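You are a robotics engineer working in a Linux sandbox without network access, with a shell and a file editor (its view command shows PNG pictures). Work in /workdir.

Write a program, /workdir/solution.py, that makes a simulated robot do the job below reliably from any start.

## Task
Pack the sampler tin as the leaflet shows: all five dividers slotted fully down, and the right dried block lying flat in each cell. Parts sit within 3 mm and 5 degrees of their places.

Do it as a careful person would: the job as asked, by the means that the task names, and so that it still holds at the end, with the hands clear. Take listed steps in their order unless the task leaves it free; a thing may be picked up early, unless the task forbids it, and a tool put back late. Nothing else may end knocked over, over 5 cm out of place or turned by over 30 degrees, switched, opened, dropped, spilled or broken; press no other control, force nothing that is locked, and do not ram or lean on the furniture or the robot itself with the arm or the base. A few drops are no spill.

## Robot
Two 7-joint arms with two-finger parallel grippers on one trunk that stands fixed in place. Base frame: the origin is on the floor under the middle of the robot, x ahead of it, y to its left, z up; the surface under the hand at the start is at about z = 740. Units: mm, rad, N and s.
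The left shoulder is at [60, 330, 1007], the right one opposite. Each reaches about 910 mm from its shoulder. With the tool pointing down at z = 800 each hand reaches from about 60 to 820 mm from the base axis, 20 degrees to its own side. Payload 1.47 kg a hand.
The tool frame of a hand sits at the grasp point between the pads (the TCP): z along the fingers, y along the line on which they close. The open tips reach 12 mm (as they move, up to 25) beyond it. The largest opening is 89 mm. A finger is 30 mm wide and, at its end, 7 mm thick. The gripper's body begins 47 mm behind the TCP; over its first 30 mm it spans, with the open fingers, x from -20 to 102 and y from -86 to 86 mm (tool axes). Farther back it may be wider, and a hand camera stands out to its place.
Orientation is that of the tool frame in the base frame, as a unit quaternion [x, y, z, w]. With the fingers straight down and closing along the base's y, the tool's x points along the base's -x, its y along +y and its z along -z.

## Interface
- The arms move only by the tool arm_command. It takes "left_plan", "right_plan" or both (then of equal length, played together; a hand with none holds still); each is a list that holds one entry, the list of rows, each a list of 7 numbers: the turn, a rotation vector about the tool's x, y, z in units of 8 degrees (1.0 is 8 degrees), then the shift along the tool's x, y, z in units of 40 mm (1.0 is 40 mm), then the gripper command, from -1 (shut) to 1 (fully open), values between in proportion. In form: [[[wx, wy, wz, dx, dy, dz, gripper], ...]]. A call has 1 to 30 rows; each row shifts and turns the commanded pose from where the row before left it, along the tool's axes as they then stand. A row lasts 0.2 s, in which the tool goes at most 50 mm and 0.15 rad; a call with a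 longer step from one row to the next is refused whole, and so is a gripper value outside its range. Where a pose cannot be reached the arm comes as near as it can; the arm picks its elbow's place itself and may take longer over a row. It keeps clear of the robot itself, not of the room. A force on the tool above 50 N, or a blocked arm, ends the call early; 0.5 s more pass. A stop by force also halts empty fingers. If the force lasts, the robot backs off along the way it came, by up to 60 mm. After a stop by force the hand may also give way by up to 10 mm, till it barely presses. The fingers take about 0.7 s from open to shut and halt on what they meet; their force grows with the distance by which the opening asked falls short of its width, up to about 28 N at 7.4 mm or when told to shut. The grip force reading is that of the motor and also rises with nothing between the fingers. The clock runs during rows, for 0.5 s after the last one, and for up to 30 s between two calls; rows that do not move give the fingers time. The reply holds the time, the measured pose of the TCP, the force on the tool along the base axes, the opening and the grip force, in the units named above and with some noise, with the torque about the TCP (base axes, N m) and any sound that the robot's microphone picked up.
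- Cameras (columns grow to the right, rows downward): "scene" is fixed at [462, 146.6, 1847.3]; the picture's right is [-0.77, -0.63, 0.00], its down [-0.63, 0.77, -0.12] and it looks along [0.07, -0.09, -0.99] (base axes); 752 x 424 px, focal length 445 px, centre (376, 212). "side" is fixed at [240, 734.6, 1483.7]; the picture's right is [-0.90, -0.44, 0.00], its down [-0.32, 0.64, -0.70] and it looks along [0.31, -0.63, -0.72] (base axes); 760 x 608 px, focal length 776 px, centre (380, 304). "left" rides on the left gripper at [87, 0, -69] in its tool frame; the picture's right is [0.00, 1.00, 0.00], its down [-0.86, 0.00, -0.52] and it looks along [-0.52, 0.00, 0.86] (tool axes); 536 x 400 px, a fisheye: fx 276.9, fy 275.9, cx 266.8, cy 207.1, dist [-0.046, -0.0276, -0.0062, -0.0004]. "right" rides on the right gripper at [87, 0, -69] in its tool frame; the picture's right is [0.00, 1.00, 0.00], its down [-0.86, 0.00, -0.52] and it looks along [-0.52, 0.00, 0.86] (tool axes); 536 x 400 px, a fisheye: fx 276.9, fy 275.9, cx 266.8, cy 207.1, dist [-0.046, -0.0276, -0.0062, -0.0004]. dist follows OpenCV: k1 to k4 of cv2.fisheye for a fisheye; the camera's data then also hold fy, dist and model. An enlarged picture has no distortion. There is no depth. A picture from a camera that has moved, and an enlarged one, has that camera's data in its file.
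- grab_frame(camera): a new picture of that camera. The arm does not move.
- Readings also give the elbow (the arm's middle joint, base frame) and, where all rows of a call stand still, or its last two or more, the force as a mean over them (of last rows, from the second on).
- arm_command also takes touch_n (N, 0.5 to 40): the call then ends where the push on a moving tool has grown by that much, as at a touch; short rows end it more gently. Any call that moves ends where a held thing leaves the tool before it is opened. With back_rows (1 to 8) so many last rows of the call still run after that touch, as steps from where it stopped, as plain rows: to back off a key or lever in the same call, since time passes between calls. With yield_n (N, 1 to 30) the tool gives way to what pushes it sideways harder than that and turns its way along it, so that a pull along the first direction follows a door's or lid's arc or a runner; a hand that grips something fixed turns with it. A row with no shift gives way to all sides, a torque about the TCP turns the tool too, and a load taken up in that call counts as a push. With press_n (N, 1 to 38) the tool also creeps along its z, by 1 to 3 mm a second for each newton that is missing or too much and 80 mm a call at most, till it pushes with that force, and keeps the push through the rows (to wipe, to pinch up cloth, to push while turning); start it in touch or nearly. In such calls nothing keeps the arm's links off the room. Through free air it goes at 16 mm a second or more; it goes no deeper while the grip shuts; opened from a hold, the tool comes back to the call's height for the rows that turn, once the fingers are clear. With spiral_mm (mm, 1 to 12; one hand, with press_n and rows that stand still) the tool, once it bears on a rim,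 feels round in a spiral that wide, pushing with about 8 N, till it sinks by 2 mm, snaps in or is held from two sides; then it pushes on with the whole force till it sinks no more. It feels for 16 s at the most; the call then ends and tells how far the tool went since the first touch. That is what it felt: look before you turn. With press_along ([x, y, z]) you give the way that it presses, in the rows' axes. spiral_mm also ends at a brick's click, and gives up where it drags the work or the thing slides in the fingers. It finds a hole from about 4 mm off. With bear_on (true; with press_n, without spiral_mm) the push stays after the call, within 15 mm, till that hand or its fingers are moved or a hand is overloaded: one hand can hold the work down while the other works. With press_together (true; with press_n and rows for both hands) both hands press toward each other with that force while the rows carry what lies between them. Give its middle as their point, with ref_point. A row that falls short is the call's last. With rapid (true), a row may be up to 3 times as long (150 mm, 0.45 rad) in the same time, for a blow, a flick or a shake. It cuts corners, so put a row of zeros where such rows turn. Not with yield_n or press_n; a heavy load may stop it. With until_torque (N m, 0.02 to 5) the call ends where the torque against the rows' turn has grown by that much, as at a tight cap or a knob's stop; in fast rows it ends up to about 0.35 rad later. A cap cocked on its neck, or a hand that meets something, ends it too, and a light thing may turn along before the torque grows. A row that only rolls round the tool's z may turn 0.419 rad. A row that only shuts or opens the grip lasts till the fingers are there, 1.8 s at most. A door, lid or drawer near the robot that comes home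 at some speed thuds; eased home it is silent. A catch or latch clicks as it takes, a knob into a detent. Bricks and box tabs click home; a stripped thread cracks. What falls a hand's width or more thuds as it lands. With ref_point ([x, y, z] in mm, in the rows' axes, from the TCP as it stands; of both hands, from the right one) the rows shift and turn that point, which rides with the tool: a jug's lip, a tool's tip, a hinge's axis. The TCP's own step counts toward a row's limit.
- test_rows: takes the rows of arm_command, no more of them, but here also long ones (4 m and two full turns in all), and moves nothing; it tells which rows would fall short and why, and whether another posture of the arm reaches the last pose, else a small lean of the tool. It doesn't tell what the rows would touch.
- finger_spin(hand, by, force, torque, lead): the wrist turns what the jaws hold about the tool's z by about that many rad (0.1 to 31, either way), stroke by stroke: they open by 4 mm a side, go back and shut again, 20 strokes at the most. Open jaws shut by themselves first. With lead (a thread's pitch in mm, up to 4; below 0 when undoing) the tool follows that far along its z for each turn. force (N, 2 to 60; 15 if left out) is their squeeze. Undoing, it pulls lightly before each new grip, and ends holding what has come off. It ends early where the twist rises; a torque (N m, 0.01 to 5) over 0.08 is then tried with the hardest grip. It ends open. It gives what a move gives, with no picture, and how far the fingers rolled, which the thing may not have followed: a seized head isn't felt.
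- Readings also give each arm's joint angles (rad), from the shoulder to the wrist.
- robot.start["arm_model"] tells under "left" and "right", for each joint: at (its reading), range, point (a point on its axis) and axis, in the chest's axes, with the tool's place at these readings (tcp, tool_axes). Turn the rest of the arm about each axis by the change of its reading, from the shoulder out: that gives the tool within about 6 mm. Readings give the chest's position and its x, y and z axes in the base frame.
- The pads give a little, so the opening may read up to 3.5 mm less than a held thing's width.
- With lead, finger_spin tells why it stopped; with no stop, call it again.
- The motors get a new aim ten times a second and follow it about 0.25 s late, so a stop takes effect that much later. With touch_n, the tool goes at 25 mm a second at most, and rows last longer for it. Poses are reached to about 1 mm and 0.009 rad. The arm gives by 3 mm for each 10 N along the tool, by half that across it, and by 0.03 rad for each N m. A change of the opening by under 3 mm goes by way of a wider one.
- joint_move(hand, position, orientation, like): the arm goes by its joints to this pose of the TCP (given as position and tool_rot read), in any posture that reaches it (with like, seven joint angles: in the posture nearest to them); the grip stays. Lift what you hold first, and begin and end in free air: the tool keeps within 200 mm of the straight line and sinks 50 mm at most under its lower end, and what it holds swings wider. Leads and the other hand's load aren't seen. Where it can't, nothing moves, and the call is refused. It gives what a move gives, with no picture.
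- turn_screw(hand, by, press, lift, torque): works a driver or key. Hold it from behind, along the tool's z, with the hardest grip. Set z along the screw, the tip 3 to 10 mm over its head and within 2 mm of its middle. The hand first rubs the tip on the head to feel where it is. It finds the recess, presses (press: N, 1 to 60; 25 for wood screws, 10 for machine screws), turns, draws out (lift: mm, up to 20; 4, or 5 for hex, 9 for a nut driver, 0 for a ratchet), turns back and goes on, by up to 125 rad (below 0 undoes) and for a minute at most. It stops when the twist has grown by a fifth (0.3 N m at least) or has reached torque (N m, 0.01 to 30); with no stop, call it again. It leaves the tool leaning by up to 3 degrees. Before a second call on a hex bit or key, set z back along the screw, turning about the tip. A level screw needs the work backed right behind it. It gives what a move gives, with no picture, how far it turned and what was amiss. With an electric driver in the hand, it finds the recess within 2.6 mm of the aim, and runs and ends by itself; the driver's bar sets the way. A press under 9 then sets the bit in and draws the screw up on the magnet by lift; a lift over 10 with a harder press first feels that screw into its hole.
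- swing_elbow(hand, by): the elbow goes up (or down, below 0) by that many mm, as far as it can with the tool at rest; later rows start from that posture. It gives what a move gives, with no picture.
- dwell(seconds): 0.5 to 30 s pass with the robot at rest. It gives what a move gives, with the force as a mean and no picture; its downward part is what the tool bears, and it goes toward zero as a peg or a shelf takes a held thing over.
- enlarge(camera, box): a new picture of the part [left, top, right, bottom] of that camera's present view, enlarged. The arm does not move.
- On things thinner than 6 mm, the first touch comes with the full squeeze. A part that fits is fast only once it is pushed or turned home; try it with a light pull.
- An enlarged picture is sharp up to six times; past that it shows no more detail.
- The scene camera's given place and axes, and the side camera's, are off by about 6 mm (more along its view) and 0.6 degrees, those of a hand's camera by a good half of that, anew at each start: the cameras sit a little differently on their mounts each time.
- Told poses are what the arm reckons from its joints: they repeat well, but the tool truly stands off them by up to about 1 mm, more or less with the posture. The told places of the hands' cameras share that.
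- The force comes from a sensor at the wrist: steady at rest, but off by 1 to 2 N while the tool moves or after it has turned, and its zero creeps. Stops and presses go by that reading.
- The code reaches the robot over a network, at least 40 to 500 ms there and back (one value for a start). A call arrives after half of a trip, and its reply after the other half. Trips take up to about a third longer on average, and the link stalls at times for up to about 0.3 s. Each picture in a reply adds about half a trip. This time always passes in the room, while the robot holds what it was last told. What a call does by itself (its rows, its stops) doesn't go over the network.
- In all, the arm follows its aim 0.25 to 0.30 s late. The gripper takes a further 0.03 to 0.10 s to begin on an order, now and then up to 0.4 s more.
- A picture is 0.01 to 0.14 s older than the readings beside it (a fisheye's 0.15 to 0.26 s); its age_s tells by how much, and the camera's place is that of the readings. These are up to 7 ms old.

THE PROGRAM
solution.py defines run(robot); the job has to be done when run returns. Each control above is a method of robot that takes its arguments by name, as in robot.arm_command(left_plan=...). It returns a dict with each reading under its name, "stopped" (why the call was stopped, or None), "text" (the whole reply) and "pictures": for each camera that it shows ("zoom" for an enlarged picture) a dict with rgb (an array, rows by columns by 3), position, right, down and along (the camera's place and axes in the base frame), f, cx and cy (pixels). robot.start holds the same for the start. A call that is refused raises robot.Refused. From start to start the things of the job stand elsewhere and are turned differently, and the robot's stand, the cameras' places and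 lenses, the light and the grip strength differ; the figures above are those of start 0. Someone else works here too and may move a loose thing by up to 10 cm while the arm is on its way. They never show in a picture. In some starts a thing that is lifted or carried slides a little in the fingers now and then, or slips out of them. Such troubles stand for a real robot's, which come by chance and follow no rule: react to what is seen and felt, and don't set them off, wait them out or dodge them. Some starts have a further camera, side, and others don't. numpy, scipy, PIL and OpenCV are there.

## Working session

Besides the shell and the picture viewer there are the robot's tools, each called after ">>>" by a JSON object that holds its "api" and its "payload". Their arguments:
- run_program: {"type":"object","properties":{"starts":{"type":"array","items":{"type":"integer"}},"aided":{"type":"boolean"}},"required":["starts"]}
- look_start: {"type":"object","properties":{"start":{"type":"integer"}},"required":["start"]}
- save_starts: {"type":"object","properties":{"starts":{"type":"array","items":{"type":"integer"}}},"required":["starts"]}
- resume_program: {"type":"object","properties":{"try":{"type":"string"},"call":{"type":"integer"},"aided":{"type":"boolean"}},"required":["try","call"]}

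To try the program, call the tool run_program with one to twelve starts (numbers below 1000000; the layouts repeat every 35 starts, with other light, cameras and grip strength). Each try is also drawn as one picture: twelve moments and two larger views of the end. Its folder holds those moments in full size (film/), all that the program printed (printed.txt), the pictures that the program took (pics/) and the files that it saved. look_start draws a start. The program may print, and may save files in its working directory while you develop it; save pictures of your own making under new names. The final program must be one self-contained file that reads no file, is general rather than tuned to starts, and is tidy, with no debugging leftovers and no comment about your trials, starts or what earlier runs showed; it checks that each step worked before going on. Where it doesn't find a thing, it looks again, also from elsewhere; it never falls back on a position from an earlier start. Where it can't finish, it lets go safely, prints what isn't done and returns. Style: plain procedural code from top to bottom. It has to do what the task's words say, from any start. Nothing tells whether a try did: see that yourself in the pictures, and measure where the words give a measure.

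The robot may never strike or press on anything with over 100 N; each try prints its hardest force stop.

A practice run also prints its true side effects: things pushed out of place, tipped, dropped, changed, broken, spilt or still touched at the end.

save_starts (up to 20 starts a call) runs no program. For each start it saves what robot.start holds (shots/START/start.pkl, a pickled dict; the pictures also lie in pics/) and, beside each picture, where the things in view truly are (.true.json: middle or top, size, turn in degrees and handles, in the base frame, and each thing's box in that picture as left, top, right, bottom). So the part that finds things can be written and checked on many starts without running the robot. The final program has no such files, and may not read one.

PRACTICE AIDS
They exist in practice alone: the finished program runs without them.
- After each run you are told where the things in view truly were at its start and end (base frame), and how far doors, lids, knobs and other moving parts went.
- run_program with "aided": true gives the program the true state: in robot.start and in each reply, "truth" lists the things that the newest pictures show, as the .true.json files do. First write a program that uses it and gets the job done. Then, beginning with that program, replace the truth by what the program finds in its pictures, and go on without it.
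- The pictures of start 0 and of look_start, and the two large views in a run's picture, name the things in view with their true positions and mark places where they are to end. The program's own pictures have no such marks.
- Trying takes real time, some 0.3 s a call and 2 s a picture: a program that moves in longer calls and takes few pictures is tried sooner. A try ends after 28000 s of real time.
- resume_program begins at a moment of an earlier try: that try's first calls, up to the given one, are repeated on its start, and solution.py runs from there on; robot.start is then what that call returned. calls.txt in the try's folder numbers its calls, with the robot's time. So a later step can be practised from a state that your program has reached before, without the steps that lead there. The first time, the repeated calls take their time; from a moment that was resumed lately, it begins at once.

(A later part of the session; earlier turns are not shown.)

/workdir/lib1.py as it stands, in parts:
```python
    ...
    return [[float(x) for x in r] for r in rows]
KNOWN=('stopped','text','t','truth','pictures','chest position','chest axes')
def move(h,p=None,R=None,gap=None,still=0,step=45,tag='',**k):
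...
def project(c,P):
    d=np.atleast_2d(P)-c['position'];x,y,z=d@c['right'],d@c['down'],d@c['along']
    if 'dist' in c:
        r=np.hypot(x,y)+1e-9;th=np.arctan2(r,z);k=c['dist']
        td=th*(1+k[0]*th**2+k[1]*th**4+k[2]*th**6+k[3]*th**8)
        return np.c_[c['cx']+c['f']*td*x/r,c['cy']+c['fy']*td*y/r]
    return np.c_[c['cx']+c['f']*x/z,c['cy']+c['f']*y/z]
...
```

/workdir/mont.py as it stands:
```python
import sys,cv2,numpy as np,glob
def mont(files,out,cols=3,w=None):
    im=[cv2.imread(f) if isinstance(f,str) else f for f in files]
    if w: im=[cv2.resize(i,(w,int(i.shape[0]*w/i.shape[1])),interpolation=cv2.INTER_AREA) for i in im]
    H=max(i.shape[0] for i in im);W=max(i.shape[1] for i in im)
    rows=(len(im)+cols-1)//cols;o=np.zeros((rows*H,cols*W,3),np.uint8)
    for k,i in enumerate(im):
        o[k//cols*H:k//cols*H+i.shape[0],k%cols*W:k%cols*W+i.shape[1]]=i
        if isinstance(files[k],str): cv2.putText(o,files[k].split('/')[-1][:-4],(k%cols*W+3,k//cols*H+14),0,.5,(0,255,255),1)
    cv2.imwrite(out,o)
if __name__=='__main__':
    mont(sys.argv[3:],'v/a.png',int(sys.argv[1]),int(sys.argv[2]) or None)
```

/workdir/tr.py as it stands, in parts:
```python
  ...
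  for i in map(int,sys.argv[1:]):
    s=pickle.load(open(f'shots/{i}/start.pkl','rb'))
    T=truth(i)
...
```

>>> {"api": "run_program", "payload": {"starts": [35,38,40,41,42,45,46,48,53,72,77,81], "aided": true}}

```text
start 35: the program ran to its end; ended at 251 s after 161 calls; force stops 0; side effects: none; picture: runs/007_start35/film.png
truly, at the start (base frame, mm): sampler tin middle [629.0, 153.0, 758.0], turned 13.0 degrees; long divider middle [546.0, 385.0, 758.0], turned -90.0 degrees; long divider middle [591.0, 385.0, 758.0], turned -90.0 degrees; short divider middle [636.0, 385.0, 758.0], turned -90.0 degrees; short divider middle [681.0, 385.0, 758.0], turned -90.0 degrees; short divider middle [726.0, 385.0, 758.0], turned -90.0 degrees; dried beef block middle [529.0, -55.0, 771.0], turned -43.0 degrees; dried beef block middle [544.0, -145.0, 771.0], turned -87.0 degrees; dried beef block middle [546.0, -217.0, 771.0], turned -91.0 degrees; dried beef block middle [549.0, -289.0, 771.0], turned -86.0 degrees; dried strawberry block middle [615.0, -71.0, 771.0], turned -89.0 degrees; dried strawberry block middle [618.0, -143.0, 771.0], turned -88.0 degrees; dried corn block middle [620.0, -214.0, 771.0], turned -84.0 degrees; dried corn block middle [623.0, -286.0, 771.0], turned -91.0 degrees; dried corn block middle [680.0, -51.0, 771.0], turned -157.0 degrees; dried corn block middle [691.0, -140.0, 771.0], turned -91.0 degrees
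truly, at the end (base frame, mm): sampler tin middle [629.0, 151.0, 758.0], turned 13.0 degrees; long divider middle [623.0, 175.0, 760.0], turned -167.0 degrees; long divider middle [635.0, 127.0, 760.0], turned -167.0 degrees; short divider middle [677.0, 162.0, 760.0], turned 104.0 degrees; short divider middle [581.0, 139.0, 760.0], turned 104.0 degrees; short divider middle [726.0, 385.0, 758.0], turned -90.0 degrees; dried beef block middle [608.0, 34.0, 766.0], turned -135.0 degrees; dried beef block middle [561.0, -25.0, 766.0], turned -126.0 degrees; dried beef block middle [551.0, -106.0, 771.0], turned -86.0 degrees; dried beef block middle [549.0, -289.0, 771.0], turned -86.0 degrees; dried strawberry block middle [632.0, -80.0, 776.0], turned -117.0 degrees; dried strawberry block middle [617.0, -143.0, 771.0], turned -89.0 degrees; dried corn block middle [610.0, -19.0, 763.0], turned -88.0 degrees; dried corn block middle [667.0, -103.0, 776.0], turned -138.0 degrees; dried corn block middle [682.0, -49.0, 771.0], turned -154.0 degrees; dried corn block middle [692.0, -140.0, 771.0], turned -92.0 degrees

start 38: the program ran to its end; ended at 272 s after 149 calls; force stops 0; side effects: none; picture: runs/007_start38/film.png
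truly, at the start (base frame, mm): sampler tin middle [604.0, 82.0, 758.0], turned -66.0 degrees; long divider middle [541.0, 368.0, 758.0], turned -91.0 degrees; long divider middle [586.0, 367.0, 758.0], turned -91.0 degrees; short divider middle [631.0, 366.0, 758.0], turned -91.0 degrees; short divider middle [676.0, 365.0, 758.0], turned -91.0 degrees; short divider middle [721.0, 364.0, 758.0], turned -91.0 degrees; dried beef block middle [568.0, -119.0, 771.0], turned -90.0 degrees; dried beef block middle [566.0, -191.0, 771.0], turned -90.0 degrees; dried beef block middle [565.0, -263.0, 771.0], turned -95.0 degrees; dried beef block middle [563.0, -335.0, 771.0], turned -90.0 degrees; dried strawberry block middle [642.0, -120.0, 771.0], turned -93.0 degrees; dried strawberry block middle [651.0, -204.0, 771.0], turned -76.0 degrees; dried corn block middle [639.0, -264.0, 771.0], turned -88.0 degrees; dried corn block middle [637.0, -336.0, 771.0], turned -95.0 degrees; dried corn block middle [706.0, -102.0, 771.0], turned 156.0 degrees; dried corn block middle [714.0, -194.0, 771.0], turned -94.0 degrees
truly, at the end (base frame, mm): sampler tin middle [604.0, 82.0, 758.0], turned -66.0 degrees; long divider middle [628.0, 92.0, 760.0], turned 114.0 degrees; long divider middle [582.0, 71.0, 760.0], turned 114.0 degrees; short divider middle [625.0, 36.0, 760.0], turned -156.0 degrees; short divider middle [605.0, 81.0, 760.0], turned -156.0 degrees; short divider middle [585.0, 127.0, 760.0], turned -156.0 degrees; dried beef block middle [680.0, 33.0, 765.0], turned -68.0 degrees; dried beef block middle [594.0, 105.0, 765.0], turned -66.0 degrees; dried beef block middle [614.0, 59.0, 765.0], turned -67.0 degrees; dried beef block middle [528.0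, 130.0, 765.0], turned -68.0 degrees; dried strawberry block middle [620.0, 170.0, 765.0], turned -66.0 degrees; dried strawberry block middle [590.0, -8.0, 765.0], turned -65.0 degrees; dried corn block middle [639.0, 124.0, 765.0], turned -64.0 degrees; dried corn block middle [574.0, 149.0, 765.0], turned -65.0 degrees; dried corn block middle [634.0, 12.0, 765.0], turned -156.0 degrees; dried corn block middle [568.0, 38.0, 765.0], turned -68.0 degrees

start 40: the program ran to its end; ended at 281 s after 150 calls; force stops 0; side effects: none; picture: runs/007_start40/film.png
truly, at the start (base frame, mm): sampler tin middle [607.0, 33.0, 758.0], turned -17.0 degrees; long divider middle [549.0, 304.0, 758.0], turned -95.0 degrees; long divider middle [594.0, 301.0, 758.0], turned -95.0 degrees; short divider middle [639.0, 297.0, 758.0], turned -95.0 degrees; short divider middle [683.0, 293.0, 758.0], turned -95.0 degrees; short divider middle [728.0, 290.0, 758.0], turned -95.0 degrees; dried beef block middle [587.0, -167.0, 771.0], turned -91.0 degrees; dried beef block middle [584.0, -239.0, 771.0], turned -91.0 degrees; dried beef block middle [581.0, -311.0, 771.0], turned -96.0 degrees; dried beef block middle [578.0, -383.0, 771.0], turned -91.0 degrees; dried strawberry block middle [661.0, -170.0, 771.0], turned -94.0 degrees; dried strawberry block middle [658.0, -242.0, 771.0], turned -93.0 degrees; dried corn block middle [655.0, -314.0, 771.0], turned -89.0 degrees; dried corn block middle [652.0, -386.0, 771.0], turned -96.0 degrees; dried corn block middle [735.0, -173.0, 771.0], turned -95.0 degrees; dried corn block middle [732.0, -245.0, 771.0], turned -96.0 degrees
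truly, at the end (base frame, mm): sampler tin middle [610.0, 33.0, 758.0], turned -17.0 degrees; long divider middle [618.0, 57.0, 760.0], turned 163.0 degrees; long divider middle [603.0, 9.0, 760.0], turned 163.0 degrees; short divider middle [659.0, 19.0, 760.0], turned 73.0 degrees; short divider middle [611.0, 33.0, 760.0], turned 73.0 degrees; short divider middle [563.0, 47.0, 760.0], turned 73.0 degrees; dried beef block middle [697.0, 58.0, 765.0], turned -18.0 degrees; dried beef block middle [633.0, 28.0, 765.0], turned -18.0 degrees; dried beef block middle [524.0, 9.0, 765.0], turned -15.0 degrees; dried beef block middle [578.0, -383.0, 771.0], turned -91.0 degrees; dried strawberry block middle [552.0, 102.0, 765.0], turned -17.0 degrees; dried strawberry block middle [667.0, -38.0, 765.0], turned -105.0 degrees; dried corn block middle [601.0, 88.0, 765.0], turned -15.0 degrees; dried corn block middle [538.0, 55.0, 765.0], turned -17.0 degrees; dried corn block middle [682.0, 11.0, 765.0], turned -16.0 degrees; dried corn block middle [619.0, -23.0, 765.0], turned -14.0 degrees

start 41: the program ran to its end; ended at 304 s after 151 calls; force stops 0; side effects: none; picture: runs/007_start41/film.png
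truly, at the start (base frame, mm): sampler tin middle [584.0, 71.0, 758.0], turned 172.0 degrees; long divider middle [546.0, 362.0, 758.0], turned -94.0 degrees; long divider middle [590.0, 358.0, 758.0], turned -94.0 degrees; short divider middle [635.0, 355.0, 758.0], turned -94.0 degrees; short divider middle [680.0, 352.0, 758.0], turned -94.0 degrees; short divider middle [725.0, 348.0, 758.0], turned -94.0 degrees; dried beef block middle [568.0, -128.0, 771.0], turned -83.0 degrees; dried beef block middle [575.0, -200.0, 771.0], turned -83.0 degrees; dried beef block middle [582.0, -272.0, 771.0], turned -88.0 degrees; dried beef block middle [589.0, -343.0, 771.0], turned -83.0 degrees; dried strawberry block middle [642.0, -121.0, 771.0], turned -86.0 degrees; dried strawberry block middle [649.0, -193.0, 771.0], turned -85.0 degrees; dried corn block middle [656.0, -265.0, 771.0], turned -81.0 degrees; dried corn block middle [663.0, -336.0, 771.0], turned -88.0 degrees; dried corn block middle [704.0, -84.0, 771.0], turned 71.0 degrees; dried corn block middle [723.0, -186.0, 771.0], turned -88.0 degrees
truly, at the end (base frame, mm): sampler tin middle [585.0, 70.0, 758.0], turned 170.0 degrees; long divider middle [590.0, 95.0, 760.0], turned 170.0 degrees; long divider middle [591.0, 358.0, 758.0], turned -94.0 degrees; short divider middle [537.0, 79.0, 760.0], turned 82.0 degrees; short divider middle [586.0, 70.0, 760.0], turned 80.0 degrees; short divider middle [635.0, 62.0, 760.0], turned 80.0 degrees; dried beef block middle [502.0, 35.0, 765.0], turned -10.0 degrees; dried beef block middle [609.0, 67.0, 765.0], turned -11.0 degrees; dried beef block middle [559.0, 76.0, 765.0], turned -8.0 degrees; dried beef block middle [602.0, -265.0,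 771.0], turned -77.0 degrees; dried strawberry block middle [650.0, 7.0, 765.0], turned -101.0 degrees; dried strawberry block middle [520.0, 130.0, 765.0], turned -9.0 degrees; dried corn block middle [658.0, 57.0, 765.0], turned -100.0 degrees; dried corn block middle [510.0, 84.0, 765.0], turned -9.0 degrees; dried corn block middle [568.0, 125.0, 765.0], turned 169.0 degrees; dried corn block middle [723.0, -186.0, 771.0], turned -88.0 degrees

start 42: the program ran to its end; ended at 323 s after 149 calls; force stops 0; side effects: none; picture: runs/007_start42/film.png
truly, at the start (base frame, mm): sampler tin middle [539.0, 103.0, 758.0], turned -103.0 degrees; long divider middle [497.0, 377.0, 758.0], turned -91.0 degrees; long divider middle [542.0, 376.0, 758.0], turned -91.0 degrees; short divider middle [587.0, 375.0, 758.0], turned -91.0 degrees; short divider middle [632.0, 374.0, 758.0], turned -91.0 degrees; short divider middle [677.0, 373.0, 758.0], turned -91.0 degrees; dried beef block middle [512.0, -117.0, 771.0], turned -88.0 degrees; dried beef block middle [512.0, -189.0, 771.0], turned -89.0 degrees; dried beef block middle [512.0, -261.0, 771.0], turned -93.0 degrees; dried beef block middle [512.0, -333.0, 771.0], turned -88.0 degrees; dried strawberry block middle [576.0, -94.0, 771.0], turned -21.0 degrees; dried strawberry block middle [576.0, -194.0, 771.0], turned 118.0 degrees; dried corn block middle [586.0, -261.0, 771.0], turned -86.0 degrees; dried corn block middle [586.0, -333.0, 771.0], turned -93.0 degrees; dried corn block middle [660.0, -117.0, 771.0], turned -93.0 degrees; dried corn block middle [660.0, -189.0, 771.0], turned -93.0 degrees
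truly, at the end (base frame, mm): sampler tin middle [541.0, 103.0, 758.0], turned -103.0 degrees; long divider middle [566.0, 97.0, 760.0], turned 77.0 degrees; long divider middle [517.0, 108.0, 760.0], turned 77.0 degrees; short divider middle [531.0, 54.0, 760.0], turned 167.0 degrees; short divider middle [542.0, 103.0, 760.0], turned 167.0 degrees; short divider middle [553.0, 151.0, 760.0], turned 167.0 degrees; dried beef block middle [573.0, 18.0, 765.0], turned -11.0 degrees; dried beef block middle [548.0, 127.0, 765.0], turned -12.0 degrees; dried beef block middle [536.0, 79.0, 765.0], turned -12.0 degrees; dried beef block middle [510.0, 187.0, 765.0], turned -14.0 degrees; dried strawberry block middle [607.0, 165.0, 765.0], turned -14.0 degrees; dried strawberry block middle [476.0, 41.0, 765.0], turned 166.0 degrees; dried corn block middle [596.0, 116.0, 765.0], turned -13.0 degrees; dried corn block middle [558.0, 177.0, 765.0], turned -15.0 degrees; dried corn block middle [524.0, 30.0, 765.0], turned -15.0 degrees; dried corn block middle [487.0, 90.0, 765.0], turned -12.0 degrees

start 45: the program ran to its end; ended at 301 s after 151 calls; force stops 0; side effects: none; picture: runs/007_start45/film.png
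truly, at the start (base frame, mm): sampler tin middle [609.0, 90.0, 758.0], turned -19.0 degrees; long divider middle [517.0, 357.0, 758.0], turned -78.0 degrees; long divider middle [561.0, 366.0, 758.0], turned -78.0 degrees; short divider middle [605.0, 375.0, 758.0], turned -78.0 degrees; short divider middle [649.0, 384.0, 758.0], turned -78.0 degrees; short divider middle [693.0, 393.0, 758.0], turned -78.0 degrees; dried beef block middle [562.0, -117.0, 771.0], turned -88.0 degrees; dried beef block middle [562.0, -189.0, 771.0], turned -89.0 degrees; dried beef block middle [562.0, -261.0, 771.0], turned -93.0 degrees; dried beef block middle [562.0, -333.0, 771.0], turned -88.0 degrees; dried strawberry block middle [636.0, -117.0, 771.0], turned -91.0 degrees; dried strawberry block middle [636.0, -189.0, 771.0], turned -90.0 degrees; dried corn block middle [636.0, -261.0, 771.0], turned -86.0 degrees; dried corn block middle [636.0, -333.0, 771.0], turned -93.0 degrees; dried corn block middle [710.0, -117.0, 771.0], turned -93.0 degrees; dried corn block middle [710.0, -189.0, 771.0], turned -93.0 degrees
truly, at the end (base frame, mm): sampler tin middle [613.0, 89.0, 758.0], turned -21.0 degrees; long divider middle [623.0, 112.0, 760.0], turned -21.0 degrees; long divider middle [605.0, 66.0, 760.0], turned -21.0 degrees; short divider middle [660.0, 71.0, 760.0], turned -111.0 degrees; short divider middle [614.0, 89.0, 760.0], turned -112.0 degrees; short divider middle [567.0, 108.0, 760.0], turned -111.0 degrees; dried beef block middle [701.0, 112.0, 765.0], turned -21.0 degrees; dried beef block middle [589.0, 100.0, 765.0], turned -21.0 degrees; dried beef block middle [636.0, 81.0, 765.0], turned -22.0 degrees; dried beef block middle [524.0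, 70.0, 765.0], turned -22.0 degrees; dried strawberry block middle [561.0, 164.0, 765.0], turned -22.0 degrees; dried strawberry block middle [665.0, 16.0, 765.0], turned -21.0 degrees; dried corn block middle [607.0, 145.0, 765.0], turned -21.0 degrees; dried corn block middle [542.0, 117.0, 765.0], turned -21.0 degrees; dried corn block middle [683.0, 63.0, 765.0], turned -20.0 degrees; dried corn block middle [618.0, 34.0, 765.0], turned -23.0 degrees

start 46: the program ran to its end; ended at 233 s after 184 calls; force stops 0; side effects: none; picture: runs/007_start46/film.png
truly, at the start (base frame, mm): sampler tin middle [587.0, 26.0, 758.0], turned -100.0 degrees; long divider middle [550.0, 294.0, 758.0], turned -93.0 degrees; long divider middle [595.0, 291.0, 758.0], turned -93.0 degrees; short divider middle [639.0, 289.0, 758.0], turned -93.0 degrees; short divider middle [684.0, 287.0, 758.0], turned -93.0 degrees; short divider middle [729.0, 285.0, 758.0], turned -93.0 degrees; dried beef block middle [544.0, -171.0, 771.0], turned -88.0 degrees; dried beef block middle [544.0, -243.0, 771.0], turned -88.0 degrees; dried beef block middle [545.0, -315.0, 771.0], turned -93.0 degrees; dried beef block middle [546.0, -387.0, 771.0], turned -88.0 degrees; dried strawberry block middle [618.0, -170.0, 771.0], turned -91.0 degrees; dried strawberry block middle [618.0, -242.0, 771.0], turned -90.0 degrees; dried corn block middle [619.0, -314.0, 771.0], turned -86.0 degrees; dried corn block middle [620.0, -386.0, 771.0], turned -93.0 degrees; dried corn block middle [692.0, -169.0, 771.0], turned -92.0 degrees; dried corn block middle [692.0, -241.0, 771.0], turned -93.0 degrees
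truly, at the end (base frame, mm): sampler tin middle [587.0, 26.0, 758.0], turned -100.0 degrees; long divider middle [611.0, 21.0, 760.0], turned -100.0 degrees; long divider middle [562.0, 30.0, 760.0], turned -100.0 degrees; short divider middle [578.0, -23.0, 760.0], turned -11.0 degrees; short divider middle [587.0, 26.0, 760.0], turned -10.0 degrees; short divider middle [596.0, 75.0, 760.0], turned -10.0 degrees; dried beef block middle [544.0, -171.0, 771.0], turned -88.0 degrees; dried beef block middle [544.0, -243.0, 771.0], turned -88.0 degrees; dried beef block middle [545.0, -315.0, 771.0], turned -93.0 degrees; dried beef block middle [546.0, -387.0, 771.0], turned -88.0 degrees; dried strawberry block middle [618.0, -170.0, 771.0], turned -91.0 degrees; dried strawberry block middle [618.0, -242.0, 771.0], turned -90.0 degrees; dried corn block middle [619.0, -314.0, 771.0], turned -86.0 degrees; dried corn block middle [620.0, -386.0, 771.0], turned -93.0 degrees; dried corn block middle [692.0, -169.0, 771.0], turned -92.0 degrees; dried corn block middle [692.0, -241.0, 771.0], turned -93.0 degrees

start 48: the program ran to its end; ended at 250 s after 139 calls; force stops 0; side effects: none; picture: runs/007_start48/film.png
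truly, at the start (base frame, mm): sampler tin middle [616.0, 165.0, 758.0], turned -90.0 degrees; long divider middle [541.0, 426.0, 758.0], turned -89.0 degrees; long divider middle [586.0, 427.0, 758.0], turned -89.0 degrees; short divider middle [631.0, 428.0, 758.0], turned -89.0 degrees; short divider middle [676.0, 429.0, 758.0], turned -89.0 degrees; short divider middle [721.0, 430.0, 758.0], turned -89.0 degrees; dried beef block middle [552.0, -29.0, 771.0], turned -80.0 degrees; dried beef block middle [562.0, -100.0, 771.0], turned -80.0 degrees; dried beef block middle [573.0, -171.0, 771.0], turned -85.0 degrees; dried beef block middle [583.0, -242.0, 771.0], turned -80.0 degrees; dried strawberry block middle [628.0, -3.0, 771.0], turned -146.0 degrees; dried strawberry block middle [636.0, -89.0, 771.0], turned -82.0 degrees; dried corn block middle [646.0, -161.0, 771.0], turned -78.0 degrees; dried corn block middle [658.0, -248.0, 771.0], turned -169.0 degrees; dried corn block middle [699.0, -8.0, 771.0], turned -84.0 degrees; dried corn block middle [709.0, -79.0, 771.0], turned -85.0 degrees
truly, at the end (base frame, mm): sampler tin middle [616.0, 165.0, 758.0], turned -90.0 degrees; long divider middle [641.0, 165.0, 760.0], turned 90.0 degrees; long divider middle [591.0, 165.0, 760.0], turned 90.0 degrees; short divider middle [616.0, 116.0, 760.0], turned 180.0 degrees; short divider middle [617.0, 166.0, 760.0], turned -180.0 degrees; short divider middle [616.0, 215.0, 760.0], turned -180.0 degrees; dried beef block middle [667.0, 90.0, 765.0], turned -90.0 degrees; dried beef block middle [617.0, 190.0, 765.0], turned -90.0 degrees; dried beef block middle [616.0, 140.0, 765.0], turned -90.0 degrees; dried beef block middle [566.0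, 240.0, 765.0], turned 0.0 degrees; dried strawberry block middle [566.0, 90.0, 765.0], turned 179.0 degrees; dried strawberry block middle [636.0, -89.0, 771.0], turned -82.0 degrees; dried corn block middle [666.0, 190.0, 765.0], turned -90.0 degrees; dried corn block middle [618.0, 239.0, 765.0], turned -89.0 degrees; dried corn block middle [566.0, 140.0, 765.0], turned -89.0 degrees; dried corn block middle [709.0, -79.0, 771.0], turned -85.0 degrees

start 53: the program ran to its end; ended at 300 s after 142 calls; force stops 0; side effects: none; picture: runs/007_start53/film.png
truly, at the start (base frame, mm): sampler tin middle [579.0, 76.0, 758.0], turned -5.0 degrees; long divider middle [553.0, 330.0, 758.0], turned -64.0 degrees; long divider middle [593.0, 350.0, 758.0], turned -64.0 degrees; short divider middle [634.0, 370.0, 758.0], turned -64.0 degrees; short divider middle [674.0, 390.0, 758.0], turned -64.0 degrees; short divider middle [715.0, 409.0, 758.0], turned -64.0 degrees; dried beef block middle [567.0, -65.0, 765.0], turned 95.0 degrees; dried beef block middle [556.0, -196.0, 771.0], turned -85.0 degrees; dried beef block middle [561.0, -267.0, 771.0], turned -90.0 degrees; dried beef block middle [565.0, -339.0, 771.0], turned -85.0 degrees; dried strawberry block middle [626.0, -119.0, 771.0], turned -88.0 degrees; dried strawberry block middle [630.0, -191.0, 771.0], turned -87.0 degrees; dried corn block middle [634.0, -263.0, 771.0], turned -83.0 degrees; dried corn block middle [639.0, -335.0, 771.0], turned -90.0 degrees; dried corn block middle [699.0, -115.0, 771.0], turned -89.0 degrees; dried corn block middle [704.0, -186.0, 771.0], turned -90.0 degrees
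truly, at the end (base frame, mm): sampler tin middle [581.0, 74.0, 758.0], turned -6.0 degrees; long divider middle [584.0, 99.0, 760.0], turned -6.0 degrees; long divider middle [579.0, 49.0, 760.0], turned -6.0 degrees; short divider middle [631.0, 69.0, 760.0], turned -96.0 degrees; short divider middle [581.0, 74.0, 760.0], turned -96.0 degrees; short divider middle [532.0, 79.0, 760.0], turned -96.0 degrees; dried beef block middle [568.0, -65.0, 765.0], turned 95.0 degrees; dried beef block middle [660.0, 116.0, 765.0], turned -97.0 degrees; dried beef block middle [554.0, 76.0, 765.0], turned -7.0 degrees; dried beef block middle [605.0, 71.0, 765.0], turned -97.0 degrees; dried strawberry block middle [510.0, 132.0, 765.0], turned -7.0 degrees; dried strawberry block middle [650.0, 17.0, 765.0], turned -95.0 degrees; dried corn block middle [560.0, 127.0, 765.0], turned -6.0 degrees; dried corn block middle [505.0, 82.0, 765.0], turned -5.0 degrees; dried corn block middle [655.0, 66.0, 765.0], turned -95.0 degrees; dried corn block middle [600.0, 22.0, 765.0], turned -96.0 degrees

start 72: the program ran to its end; ended at 263 s after 141 calls; force stops 0; side effects: none; picture: runs/007_start72/film.png
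truly, at the start (base frame, mm): sampler tin middle [605.0, -22.0, 758.0], turned -88.0 degrees; long divider middle [550.0, 232.0, 758.0], turned -89.0 degrees; long divider middle [595.0, 233.0, 758.0], turned -89.0 degrees; short divider middle [640.0, 234.0, 758.0], turned -89.0 degrees; short divider middle [685.0, 235.0, 758.0], turned -89.0 degrees; short divider middle [730.0, 237.0, 758.0], turned -89.0 degrees; dried beef block middle [554.0, -173.0, 763.0], turned 97.0 degrees; dried beef block middle [559.0, -296.0, 771.0], turned -81.0 degrees; dried beef block middle [568.0, -368.0, 771.0], turned -86.0 degrees; dried beef block middle [579.0, -470.0, 771.0], turned -107.0 degrees; dried strawberry block middle [623.0, -215.0, 771.0], turned -84.0 degrees; dried strawberry block middle [632.0, -287.0, 771.0], turned -83.0 degrees; dried corn block middle [641.0, -358.0, 771.0], turned -79.0 degrees; dried corn block middle [650.0, -430.0, 771.0], turned -86.0 degrees; dried corn block middle [696.0, -206.0, 771.0], turned -85.0 degrees; dried corn block middle [705.0, -277.0, 771.0], turned -86.0 degrees
truly, at the end (base frame, mm): sampler tin middle [606.0, -23.0, 758.0], turned -89.0 degrees; long divider middle [632.0, -23.0, 760.0], turned -89.0 degrees; long divider middle [582.0, -24.0, 760.0], turned -89.0 degrees; short divider middle [607.0, -73.0, 760.0], turned 1.0 degrees; short divider middle [606.0, -23.0, 760.0], turned 1.0 degrees; short divider middle [606.0, 26.0, 760.0], turned 1.0 degrees; dried beef block middle [554.0, -173.0, 763.0], turned 97.0 degrees; dried beef block middle [657.0, -97.0, 765.0], turned -89.0 degrees; dried beef block middle [607.0, 2.0, 765.0], turned -88.0 degrees; dried beef block middle [607.0, -49.0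, 765.0], turned -89.0 degrees; dried strawberry block middle [655.0, 53.0, 765.0], turned -90.0 degrees; dried strawberry block middle [557.0, -99.0, 765.0], turned -89.0 degrees; dried corn block middle [656.0, 2.0, 765.0], turned -89.0 degrees; dried corn block middle [606.0, 51.0, 765.0], turned -92.0 degrees; dried corn block middle [608.0, -99.0, 765.0], turned -89.0 degrees; dried corn block middle [557.0, -49.0, 765.0], turned -89.0 degrees

start 77: the program ran to its end; ended at 326 s after 151 calls; force stops 0; side effects: none; picture: runs/007_start77/film.png
truly, at the start (base frame, mm): sampler tin middle [539.0, 103.0, 758.0], turned -103.0 degrees; long divider middle [497.0, 377.0, 758.0], turned -91.0 degrees; long divider middle [542.0, 376.0, 758.0], turned -91.0 degrees; short divider middle [587.0, 375.0, 758.0], turned -91.0 degrees; short divider middle [632.0, 374.0, 758.0], turned -91.0 degrees; short divider middle [677.0, 373.0, 758.0], turned -91.0 degrees; dried beef block middle [512.0, -117.0, 771.0], turned -88.0 degrees; dried beef block middle [512.0, -189.0, 771.0], turned -89.0 degrees; dried beef block middle [512.0, -261.0, 771.0], turned -93.0 degrees; dried beef block middle [512.0, -333.0, 771.0], turned -88.0 degrees; dried strawberry block middle [576.0, -94.0, 771.0], turned -21.0 degrees; dried strawberry block middle [576.0, -194.0, 771.0], turned 118.0 degrees; dried corn block middle [586.0, -261.0, 771.0], turned -86.0 degrees; dried corn block middle [586.0, -333.0, 771.0], turned -93.0 degrees; dried corn block middle [660.0, -117.0, 771.0], turned -93.0 degrees; dried corn block middle [660.0, -189.0, 771.0], turned -93.0 degrees
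truly, at the end (base frame, mm): sampler tin middle [541.0, 99.0, 758.0], turned -103.0 degrees; long divider middle [566.0, 94.0, 760.0], turned 77.0 degrees; long divider middle [517.0, 106.0, 760.0], turned 77.0 degrees; short divider middle [530.0, 51.0, 760.0], turned 167.0 degrees; short divider middle [542.0, 99.0, 760.0], turned 167.0 degrees; short divider middle [553.0, 148.0, 760.0], turned 167.0 degrees; dried beef block middle [572.0, 14.0, 765.0], turned -13.0 degrees; dried beef block middle [546.0, 124.0, 765.0], turned -11.0 degrees; dried beef block middle [535.0, 74.0, 765.0], turned -14.0 degrees; dried beef block middle [509.0, 183.0, 765.0], turned -12.0 degrees; dried strawberry block middle [606.0, 161.0, 765.0], turned -14.0 degrees; dried strawberry block middle [475.0, 36.0, 765.0], turned 167.0 degrees; dried corn block middle [594.0, 111.0, 765.0], turned -14.0 degrees; dried corn block middle [557.0, 173.0, 765.0], turned -13.0 degrees; dried corn block middle [524.0, 27.0, 765.0], turned -11.0 degrees; dried corn block middle [486.0, 87.0, 765.0], turned -14.0 degrees

start 81: the program ran to its end; ended at 255 s after 185 calls; force stops 0; side effects: none; picture: runs/007_start81/film.png
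truly, at the start (base frame, mm): sampler tin middle [587.0, 26.0, 758.0], turned -100.0 degrees; long divider middle [550.0, 294.0, 758.0], turned -93.0 degrees; long divider middle [595.0, 291.0, 758.0], turned -93.0 degrees; short divider middle [639.0, 289.0, 758.0], turned -93.0 degrees; short divider middle [684.0, 287.0, 758.0], turned -93.0 degrees; short divider middle [729.0, 285.0, 758.0], turned -93.0 degrees; dried beef block middle [544.0, -171.0, 771.0], turned -88.0 degrees; dried beef block middle [544.0, -243.0, 771.0], turned -88.0 degrees; dried beef block middle [545.0, -315.0, 771.0], turned -93.0 degrees; dried beef block middle [546.0, -387.0, 771.0], turned -88.0 degrees; dried strawberry block middle [618.0, -170.0, 771.0], turned -91.0 degrees; dried strawberry block middle [618.0, -242.0, 771.0], turned -90.0 degrees; dried corn block middle [619.0, -314.0, 771.0], turned -86.0 degrees; dried corn block middle [620.0, -386.0, 771.0], turned -93.0 degrees; dried corn block middle [692.0, -169.0, 771.0], turned -92.0 degrees; dried corn block middle [692.0, -241.0, 771.0], turned -93.0 degrees
truly, at the end (base frame, mm): sampler tin middle [589.0, 33.0, 758.0], turned -101.0 degrees; long divider middle [614.0, 29.0, 760.0], turned -101.0 degrees; long divider middle [565.0, 38.0, 760.0], turned -101.0 degrees; short divider middle [580.0, -16.0, 760.0], turned -11.0 degrees; short divider middle [590.0, 33.0, 760.0], turned -11.0 degrees; short divider middle [599.0, 83.0, 760.0], turned -11.0 degrees; dried beef block middle [544.0, -171.0, 771.0], turned -88.0 degrees; dried beef block middle [544.0, -243.0, 771.0], turned -88.0 degrees; dried beef block middle [545.0, -315.0, 771.0], turned -93.0 degrees; dried beef block middle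 [546.0, -387.0, 771.0], turned -88.0 degrees; dried strawberry block middle [618.0, -170.0, 771.0], turned -91.0 degrees; dried strawberry block middle [618.0, -242.0, 771.0], turned -90.0 degrees; dried corn block middle [619.0, -314.0, 771.0], turned -86.0 degrees; dried corn block middle [620.0, -386.0, 771.0], turned -93.0 degrees; dried corn block middle [692.0, -169.0, 771.0], turned -92.0 degrees; dried corn block middle [692.0, -241.0, 771.0], turned -93.0 degrees
```

```bash
cd /workdir; cat > an1.py <<'E'
import pickle,glob,numpy as np,sys,re
from scipy.spatial.transform import Rotation as Rot
np.set_printoptions(precision=0,suppress=True)
for d in sorted(glob.glob(sys.argv[1])):
    L=pickle.load(open(d+'/log.pkl','rb'));print(d)
    txt=open(d+'/log.txt').read()
    print('  grips',[m for m in re.findall(r'shut .*gap (\S+) (\S+)',txt)][::3])
    prev=None
    for i,(n,k,r) in enumerate(L):
        if 'left_position' not in r: continue
        if r['stopped'] and 'force on the tool changed' not in r['stopped'] and i<100: print('  ',i+1,r['t'],r['stopped'][:70])
        if prev and len(prev['truth'])==len(r['truth']):
            for a,b in zip(prev['truth'],r['truth']):
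                ca,cb=np.array(a['centre']),np.array(b['centre'])
                if np.linalg.norm(ca-cb)<6: continue
                rel=[]
                for h in ('left','right'):
                    rel.append(Rot.from_quat(r[h+'_tool_rot']).inv().apply(cb-r[h+'_position'])-Rot.from_quat(prev[h+'_tool_rot']).inv().apply(ca-prev[h+'_position']))
                m=min(rel,key=np.linalg.norm)
                if b['centre'][2]==765 and np.linalg.norm((ca-cb)[:2])<4: continue
                if np.linalg.norm(m)>2.3 or abs(a['tilt']-b['tilt'])>1: print('  ',i+1,r['t'],a['name'],ca,cb,m,a['tilt'],b['tilt'],a['yaw'],b['yaw'],r['left_finger_gap'],r['right_finger_gap'])
        prev=r
E
python3 an1.py 'runs/007*' | cut -c1-170
```

```text
runs/007_start35
  grips [('2.8', '25.6'), ('2.8', '24.7'), ('41.2', '4.0'), ('42.0', '7.9'), ('42.0', '7.6')]
   10 24.4 long divider [625. 177. 789.] [625. 178. 779.] [ 0. -0.  0.] 0 2 -167.0 -167.0 2.8 88.8
   11 43.4 long divider [625. 178. 779.] [627. 177. 760.] [-1.  0. -0.] 2 0 -167.0 -167.0 3.2 88.8
   36 93.3 stopped in row 2 (left hand): the held thing left the tool; the comman
   47 121.2 short divider [584. 137. 787.] [585. 136. 781.] [ 1.  0. -1.] 0 2 103.0 103.0 2.8 88.8
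   48 133.5 stopped in row 6 (left hand): it sank and bears again, or is held from
   48 133.5 short divider [585. 136. 781.] [580. 139. 760.] [-0.  0. -2.] 2 0 103.0 104.0 2.8 88.8
   57 148.9 dried beef block [529. -54. 826.] [596.  59. 828.] [ 0. -1.  0.] 0 2 -43.0 -57.0 20.0 40.8
   61 152.2 dried beef block [596.  59. 828.] [608.  34. 766.] [-41.  28.  46.] 2 90 -57.0 -131.0 20.0 47.6
   72 164.0 dried beef block [561. -74. 827.] [561. -74. 771.] [-9. -0. 54.] 0 0 -86.0 -84.0 20.0 48.0
   83 174.3 dried beef block [574. -45. 827.] [562. -26. 766.] [-30. -20.  53.] 0 26 -83.0 -127.0 20.0 47.6
   94 186.0 dried beef block [ 550. -105.  822.] [ 551. -106.  771.] [ 0.  1. 51.] 1 0 -86.0 -86.0 20.0 48.0
   105 197.4 dried corn block [609. -66. 827.] [609. -66. 803.] [-0. -0. 24.] 0 0 -81.0 -82.0 20.0 47.6
   116 207.0 dried corn block [606. -63. 810.] [604. -62. 803.] [-4. -1.  6.] 1 0 -82.0 -82.0 20.0 47.6
   127 217.3 dried corn block [616. -36. 854.] [610. -19. 763.] [-49. -18.  77.] 0 77 -82.0 -88.0 20.0 47.6
   138 229.1 dried corn block [642. -98. 828.] [ 666. -105.  776.] [24.  7. 52.] 0 90 -84.0 -139.0 20.0 47.6
   149 239.6 dried strawberry block [616. -74. 782.] [616. -74. 771.] [-0. -0. 11.] 0 0 -85.0 -86.0 20.0 47.6
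   160 250.4 dried strawberry block [631. -49. 825.] [632. -80. 776.] [ 1. 31. 49.] 0 90 -85.0 -117.0 20.0 48.4
runs/007_start38
  grips [('3.1', '25.3'), ('2.8', '25.7'), ('40.9', '5.0'), ('41.9', '5.8'), ('41.9', '5.6')]
runs/007_start40
  grips [('3.1', '23.4'), ('2.8', '22.3'), ('40.2', '0.5'), ('42.0', '7.5'), ('42.0', '9.7')]
   10 25.2 long divider [615.  56. 788.] [615.  56. 778.] [ 0.  0. -0.] 0 3 163.0 163.0 2.8 88.9
   11 43.6 long divider [615.  56. 778.] [618.  55. 760.] [-0.  0. -1.] 3 0 163.0 163.0 3.1 88.9
   62 152.2 dried beef block [ 584. -239.  771.] [ 593. -193.  770.] [  9. -46.   1.] 0 0 -91.0 -96.0 19.9 63.7
   63 153.2 dried beef block [ 593. -193.  770.] [ 592. -203.  777.] [ -1.   8. -10.] 0 28 -96.0 -96.0 19.9 49.3
   65 155.3 dried beef block [ 592. -207.  779.] [ 594. -192.  771.] [  2. -15.   9.] 38 0 -96.0 -96.0 19.9 39.2
runs/007_start41
  grips [('3.0', '18.2'), ('3.0', '18.5'), ('41.1', '3.3'), ('42.2', '3.8'), ('42.2', '4.2')]
   8 21.0 stopped in row 1 (left hand): the held thing left the tool; the comman
   20 51.2 stopped in row 6 (left hand): it sank and bears again, or is held from
   83 195.3 dried beef block [ 589. -343.  771.] [ 602. -265.  771.] [ 13. -78.  -0.] 0 0 -83.0 -77.0 20.0 62.2
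   96 215.9 stopped in row 3 (right hand): the held thing left the tool; the comma
   107 234.2 dried corn block [ 657. -265.  826.] [659.  57. 824.] [-0. -0.  4.] 0 3 -81.0 -100.0 20.0 42.2
runs/007_start42
  grips [('2.9', '19.6'), ('2.9', '19.1'), ('41.3', '2.7'), ('42.0', '5.6'), ('42.0', '4.4')]
runs/007_start45
  grips [('3.2', '25.6'), ('2.8', '25.5'), ('40.8', '4.3'), ('42.0', '5.9'), ('42.0', '5.9')]
   38 98.8 short divider [607.  86. 789.] [609.  85. 777.] [ 1. -0.  0.] 0 4 -109.0 -110.0 3.2 88.8
   39 116.0 stopped in row 6 (left hand): it sank and bears again, or is held from
   39 116.0 short divider [609.  85. 777.] [614.  89. 761.] [-0. -0. -0.] 4 1 -110.0 -112.0 2.8 88.8
runs/007_start46
  grips [('2.8', '25.3'), ('2.8', '25.3'), ('40.0', '0.1'), ('40.0', '0.0'), ('40.0', '0.0')]
   29 59.7 stopped in row 6 (left hand): it sank and bears again, or is held from
   38 79.2 short divider [578. -22. 768.] [578. -23. 760.] [-1. -0.  8.] 9 2 -9.0 -11.0 2.8 88.8
runs/007_start48
  grips [('3.1', '25.6'), ('2.7', '25.5'), ('41.3', '3.9'), ('42.1', '8.2'), ('42.1', '7.5')]
   85 169.5 dried beef block [ 583. -242.  826.] [565. 240. 827.] [-0. -1.  2.] 0 2 -80.0 0.0 19.9 41.3
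   114 216.9 dried corn block [699.  -8. 771.] [689. -14. 771.] [-10.   6.  -0.] 0 0 -84.0 -98.0 19.9 39.4
runs/007_start53
  grips [('2.9', '20.2'), ('2.9', '20.3'), ('41.2', '3.6'), ('42.0', '4.6'), ('40.9', '2.3')]
   26 58.2 short divider [634. 371. 806.] [628.  73. 803.] [0. 0. 3.] 0 0 -64.0 -95.0 2.9 88.7
runs/007_start72
  grips [('3.2', '24.8'), ('2.9', '25.3'), ('41.2', '3.2'), ('42.0', '5.7'), ('40.9', '2.2')]
   28 60.2 short divider [607. -73. 788.] [607. -74. 779.] [ 0. -0. -1.] 0 2 2.0 2.0 2.9 88.7
   29 63.4 stopped in row 6 (left hand): it sank and bears again, or is held from
   29 63.4 short divider [607. -74. 779.] [607. -73. 760.] [ 0. -0. -0.] 2 0 2.0 2.0 2.9 88.7
runs/007_start77
  grips [('3.0', '24.5'), ('3.0', '24.1'), ('41.1', '3.1'), ('42.2', '7.8'), ('42.2', '7.4')]
   11 34.3 stopped in row 6 (left hand): it sank and bears again, or is held from
runs/007_start81
  grips [('3.2', '24.7'), ('2.7', '25.0'), ('40.0', '0.1'), ('40.0', '0.1'), ('40.0', '0.1')]
   47 109.2 short divider [576. -23. 760.] [580. -16. 760.] [ 1.  1. -1.] 2 0 -10.0 -11.0 2.7 88.8
```

```bash
cd /workdir; sed -n '41,52p' runs/007_start46/log.txt | cut -c1-420; echo; sed -n '43,54p' runs/007_start35/log.txt | cut -c1-420; python3 - <<'E'
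import pickle
for s in (46,35,38):
  L=pickle.load(open(f'runs/007_start{s}/log.pkl','rb'))
  for i in (0,1,2,55,56,57): 
    r=L[i][2]; print(s,i,r.get('right_position'),r.get('right_joint angles'),r.get('stopped'))
E
grep -h "^[5-9] \|^3[3-6] " runs/007_start41/log.txt | head -4| cut -c1-250; sed -n 3,6p runs/007_start41/log.txt
```

```text
     gripped short [-0.7  0.  23.8] [730.0, 285.0, 758.0] -93.0 1
     lifted short [-0.8 -0.5 23.9] [730.0, 286.0, 806.0] -93.0 0
     above short [-0.6  0.3 23.7] [595.0, 76.0, 806.0] -10.0 0
     above short [-1.   0.5 23.6] [595.0, 75.0, 789.0] -10.0 0
47 insert left [595.7  75.2 781. ] err [ 0.5 -0.   2.9] [-0.1  0.  -0.1] F [-0.4, 0.5, 3.0] [0.0, 0.08, 0.01] gap 2.8 24.7 None t 99.5 []
     in short [-0.2  0.2 23.9] [596.0, 75.0, 760.0] -10.0 0
   RESULT [595.7  75.2 758. ] {'name': 'short divider', 'centre': [596.0, 75.0, 760.0], 'size': [149.0, 3.0, 22.0], 'yaw': -10.0, 'tilt': 0, 'foot_top_z': [749.0, 771.0]} {'name': 'sampler tin', 'centre': [587.0, 26.0, 758.0], 'size': [206.0, 156.0, 26.0], 'yaw': -100.0, 'tilt': 0, 'foot_top_z': [745.0, 771.0]}
51  right [ 544.  -171.   860.6] err [-153.7 -210.7  143.9] [ 0.  -0.3 94.6] F [-0.5, 0.4, 0.4] [-0.06, -0.05, 0.0] gap 62.1 0.1 None t 106.7 [('right hand out of reach, approached as far as the arm can', 'row 1 (row 1: joint 2, 7 at its end (1 is at the shoulder); short by 25.0 mm and 0.14 rad)')]
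52  right [ 544.  -171.   800.6] err [-153.7 -210.7  204. ] [0. 0. 0.] F [-0.4, 0.3, 0.5] [-0.04, -0.04, 0.0] gap 62.1 0.2 None t 107.5 [('right hand out of reach, approached as far as the arm can', 'row 1 (row 1: joint 2, 7 at its end (1 is at the shoulder); short by 19.0 mm and 0.0 rad)')]
54 shut lean 0 right [ 390.3 -381.7 1004.6] err [ 0.   0.  -0.1] [0. 0. 0.] F [-0.4, 0.4, 0.7] [-0.07, -0.03, 0.0] gap 40.0 0.1 None t 109.7 []
     gripped beef [-23.9 153.3 233.9] [546.0, -387.0, 771.0] -88.0 0
55  right [ 544.  -171.   855.6] err [-153.7 -210.7  149. ] [0. 0. 0.] F [-0.3, 0.4, 0.6] [-0.06, -0.02, 0.0] gap 40.0 0.2 None t 110.6 [('right hand out of reach, approached as far as the arm can', "row 1 (row 1: the arm would meet the robot's body; short by 19.0 mm and 0.0 rad)")]

     above short [ 1.9  0.3 24.5] [584.0, 136.0, 806.0] 103.0 0
     above short [ 1.3  0.3 24.5] [584.0, 137.0, 787.0] 103.0 0
47 insert left [583.3 139.8 781. ] err [ 1.7 -1.9 23.9] [-0.1 -0.3 -0.3] F [0.5, -0.3, -0.2] [0.05, 0.06, 0.0] gap 2.8 24.7 stopped in row 6 (left hand): the force on the tool changed by as much as was asked; the commanded pose now lies on the row's line, as far along as the tool got t 121.2 [('stopped in row 6 (left hand)', "the force on the tool changed by as much as was asked; the commanded pose now lies on the ro
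     in short [ 1.8  0.5 23.9] [585.0, 136.0, 781.0] 103.0 2
48 spiral left [585.  137.9 804.9] err [ -4.8   2.6 -22.5] [0.1 0.3 1.3] F [-0.1, 0.1, 0.9] [-0.02, 0.02, -0.01] gap 2.8 25.3 stopped in row 6 (left hand): it sank and bears again, or is held from two sides; the commanded pose is now the measured one t 133.5 [('the left tool went since the first touch', [-4.6, 2.7, -20.2]), ('stopped in row 6 (left hand)', 'it sank and bears again, or is held from two sides; the comm
   RESULT [583.3 139.8 758. ] {'name': 'short divider', 'centre': [581.0, 139.0, 760.0], 'size': [149.0, 3.0, 22.0], 'yaw': 104.0, 'tilt': 0, 'foot_top_z': [749.0, 771.0]} {'name': 'sampler tin', 'centre': [629.0, 151.0, 758.0], 'size': [206.0, 156.0, 26.0], 'yaw': 13.0, 'tilt': 0, 'foot_top_z': [745.0, 771.0]}
55 shut lean 40 right [518.7 -66.1 799.9] err [-2.   0.4 -0.5] [ 0.3 -0.1  0.3] F [0.8, -1.0, 0.3] [0.1, 0.09, 0.11] gap 40.8 5.8 None t 144.8 []
     gripped beef [-5.4  1.2 32.6] [529.0, -54.0, 771.0] -43.0 0
     lifted beef [-5.4  1.  32.8] [529.0, -54.0, 826.0] -43.0 0
57  right [676.  213.2 860.2] err [ -93.8 -163.    -3.2] [-0.5  1.7 20.1] F [0.6, -0.8, 0.4] [0.07, 0.1, 0.06] gap 40.8 5.8 None t 148.9 [('right hand out of reach, approached as far as the arm can', 'row 4 (row 4: joint 1 at its end (1 is at the shoulder); short by 28.0 mm and 0.052 rad)')]
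     above beef [-5.1  0.3 32.9] [596.0, 59.0, 828.0] -57.0 2
58  right [676.  213.2 835.2] err [ -93.  -162.6   22. ] [ 0.2 -0.1 -0. ] F [1.1, -0.6, 0.1] [0.07, 0.13, 0.08] gap 40.8 5.4 None t 149.7 [('right hand out of reach, approached as far as the arm can', 'row 1 (row 1: joint 1 at its end (1 is at the shoulder); short by 14.0 mm and 0.0 rad)')]
46 0 [390.6, -381.9, 1004.0] [-2.546, -1.997, 0.449, 2.189, 1.241, 2.71, 3.063] None
46 1 [390.5, -381.7, 1004.5] [-2.545, -1.991, 0.452, 2.185, 1.239, 2.71, 3.061] None
46 2 None None None
46 55 [390.3, -381.7, 1004.5] [-2.539, -1.99, 0.456, 2.187, 1.237, 2.705, 3.063] None
46 56 [390.3, -381.7, 1004.6] [-2.539, -1.99, 0.456, 2.187, 1.237, 2.705, 3.063] None
46 57 [390.3, -381.7, 1004.5] [-2.539, -1.99, 0.456, 2.187, 1.237, 2.705, 3.063] None
35 0 [349.8, -450.3, 999.1] [0.29, -0.67, -0.546, 2.443, -0.337, 1.309, -0.066] None
35 1 [349.7, -450.5, 999.0] [0.29, -0.672, -0.546, 2.445, -0.339, 1.309, -0.068] None
35 2 None None None
35 55 [516.8, -65.9, 854.5] [2.548, -0.417, -1.972, 2.501, 0.524, -0.234, -0.967] None
35 56 [582.2, 50.2, 857.0] [3.061, -1.278, -1.669, 1.623, 1.267, -1.103, -2.028] None
35 57 [583.0, 50.6, 857.2] [3.06, -1.337, -1.614, 1.614, 1.222, -1.15, -2.054] None
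38 0 [349.7, -450.1, 1000.6] [0.276, -0.668, -0.532, 2.443, -0.332, 1.311, -0.066] None
38 1 [349.5, -450.2, 1000.9] [0.274, -0.674, -0.531, 2.447, -0.333, 1.307, -0.065] None
38 2 None None None
38 55 [676.4, 31.4, 833.7] [0.576, 0.871, -0.063, 1.189, 0.033, 0.908, 0.106] None
38 56 [675.9, 31.2, 808.4] [0.576, 0.902, -0.061, 1.206, 0.033, 0.859, 0.106] None
38 57 [676.0, 31.3, 808.6] [0.576, 0.902, -0.061, 1.206, 0.033, 0.859, 0.106] None
5 at long left [546. 362. 782.] err [ 0.3 -0.3  0.1] [ 0.1 -0.2 -0.1] F [0.0, 0.0, 0.3] [-0.01, 0.0, 0.01] gap 30.3 0.0 None t 17.3 []
6 shut left [546. 362. 782.] err [ 0.6 -0.9  0.3] [ 0.1 -0.2 -0.1] F [0.2, -0.2, 0.1] [0.0, 0.02, 0.01] gap 3.0 18.2 None t 18.6 []
8  left [580.5  46.2 830. ] err [-34.  313.4   0.9] [-0.1 -0.1 93.7] F [0.4, -1.1, -0.5] [0.1, 0.06, 0.01] gap 0.0 15.4 stopped in row 1 (left hand): the held thing left the tool; the commanded pose is now the measured one t 21.0 [('stopped in row 1 
34 at short left [681. 352. 782.] err [-0.7  0.1  0.7] [-0.2 -0.1 -0.1] F [0.0, 0.1, 0.3] [0.0, 0.0, 0.01] gap 30.0 0.0 None t 101.1 []
     gripped long [ 0.8 -0.8 24.3] [546.0, 362.0, 758.0] -94.0 0
     lifted long [ 0.3  0.7 72.5] [547.0, 362.0, 758.0] -94.0 0
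8  left [580.5  46.2 830. ] err [-34.  313.4   0.9] [-0.1 -0.1 93.7] F [0.4, -1.1, -0.5] [0.1, 0.06, 0.01] gap 0.0 15.4 stopped in row 1 (left hand): the held thing left the tool; the commanded pose is now the measured one t 21.0 [('stopped in row 1 (left hand)', 'the held thing left the tool; the commanded pose is now the measured one')]
     above long [ 2.4  0.1 72.9] [547.0, 362.0, 758.0] -94.0 0
```

```bash
cd /workdir; df -h . | tail -1
python3 - <<'E'
import pickle,cv2,numpy as np
from lib1 import project
from mont import mont
ims=[]
for i in (0,1,3,4,5,8,9,10,13,14,16,19):
    c=pickle.load(open(f'shots/{i}/start.pkl','rb'))['pictures']['scene']
    X,Y=np.meshgrid(np.arange(1250,100,-4.),np.arange(900,-900,-4.),indexing='ij')
    uv=project(c,np.c_[X.ravel(),Y.ravel(),np.full(X.size,740)]).reshape(*X.shape,2).astype('f4')
    o=cv2.remap(c['rgb'][...,::-1].copy(),uv[...,0],uv[...,1],1)
    for x in range(200,1250,200): cv2.line(o,(0,(1250-x)//4),(450,(1250-x)//4),(0,255,0) if x==800 else (90,90,90))
    for y in range(-800,900,200): cv2.line(o,((900-y)//4,0),((900-y)//4,300),(0,255,0) if y==0 else (90,90,90))
    ims.append(cv2.putText(o,str(i),(5,25),0,.8,(0,255,255),2))
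mont(ims,'v/a.png',3)
E
```

```text
/dev/vda        252G  1.6G   80G   2% /
```

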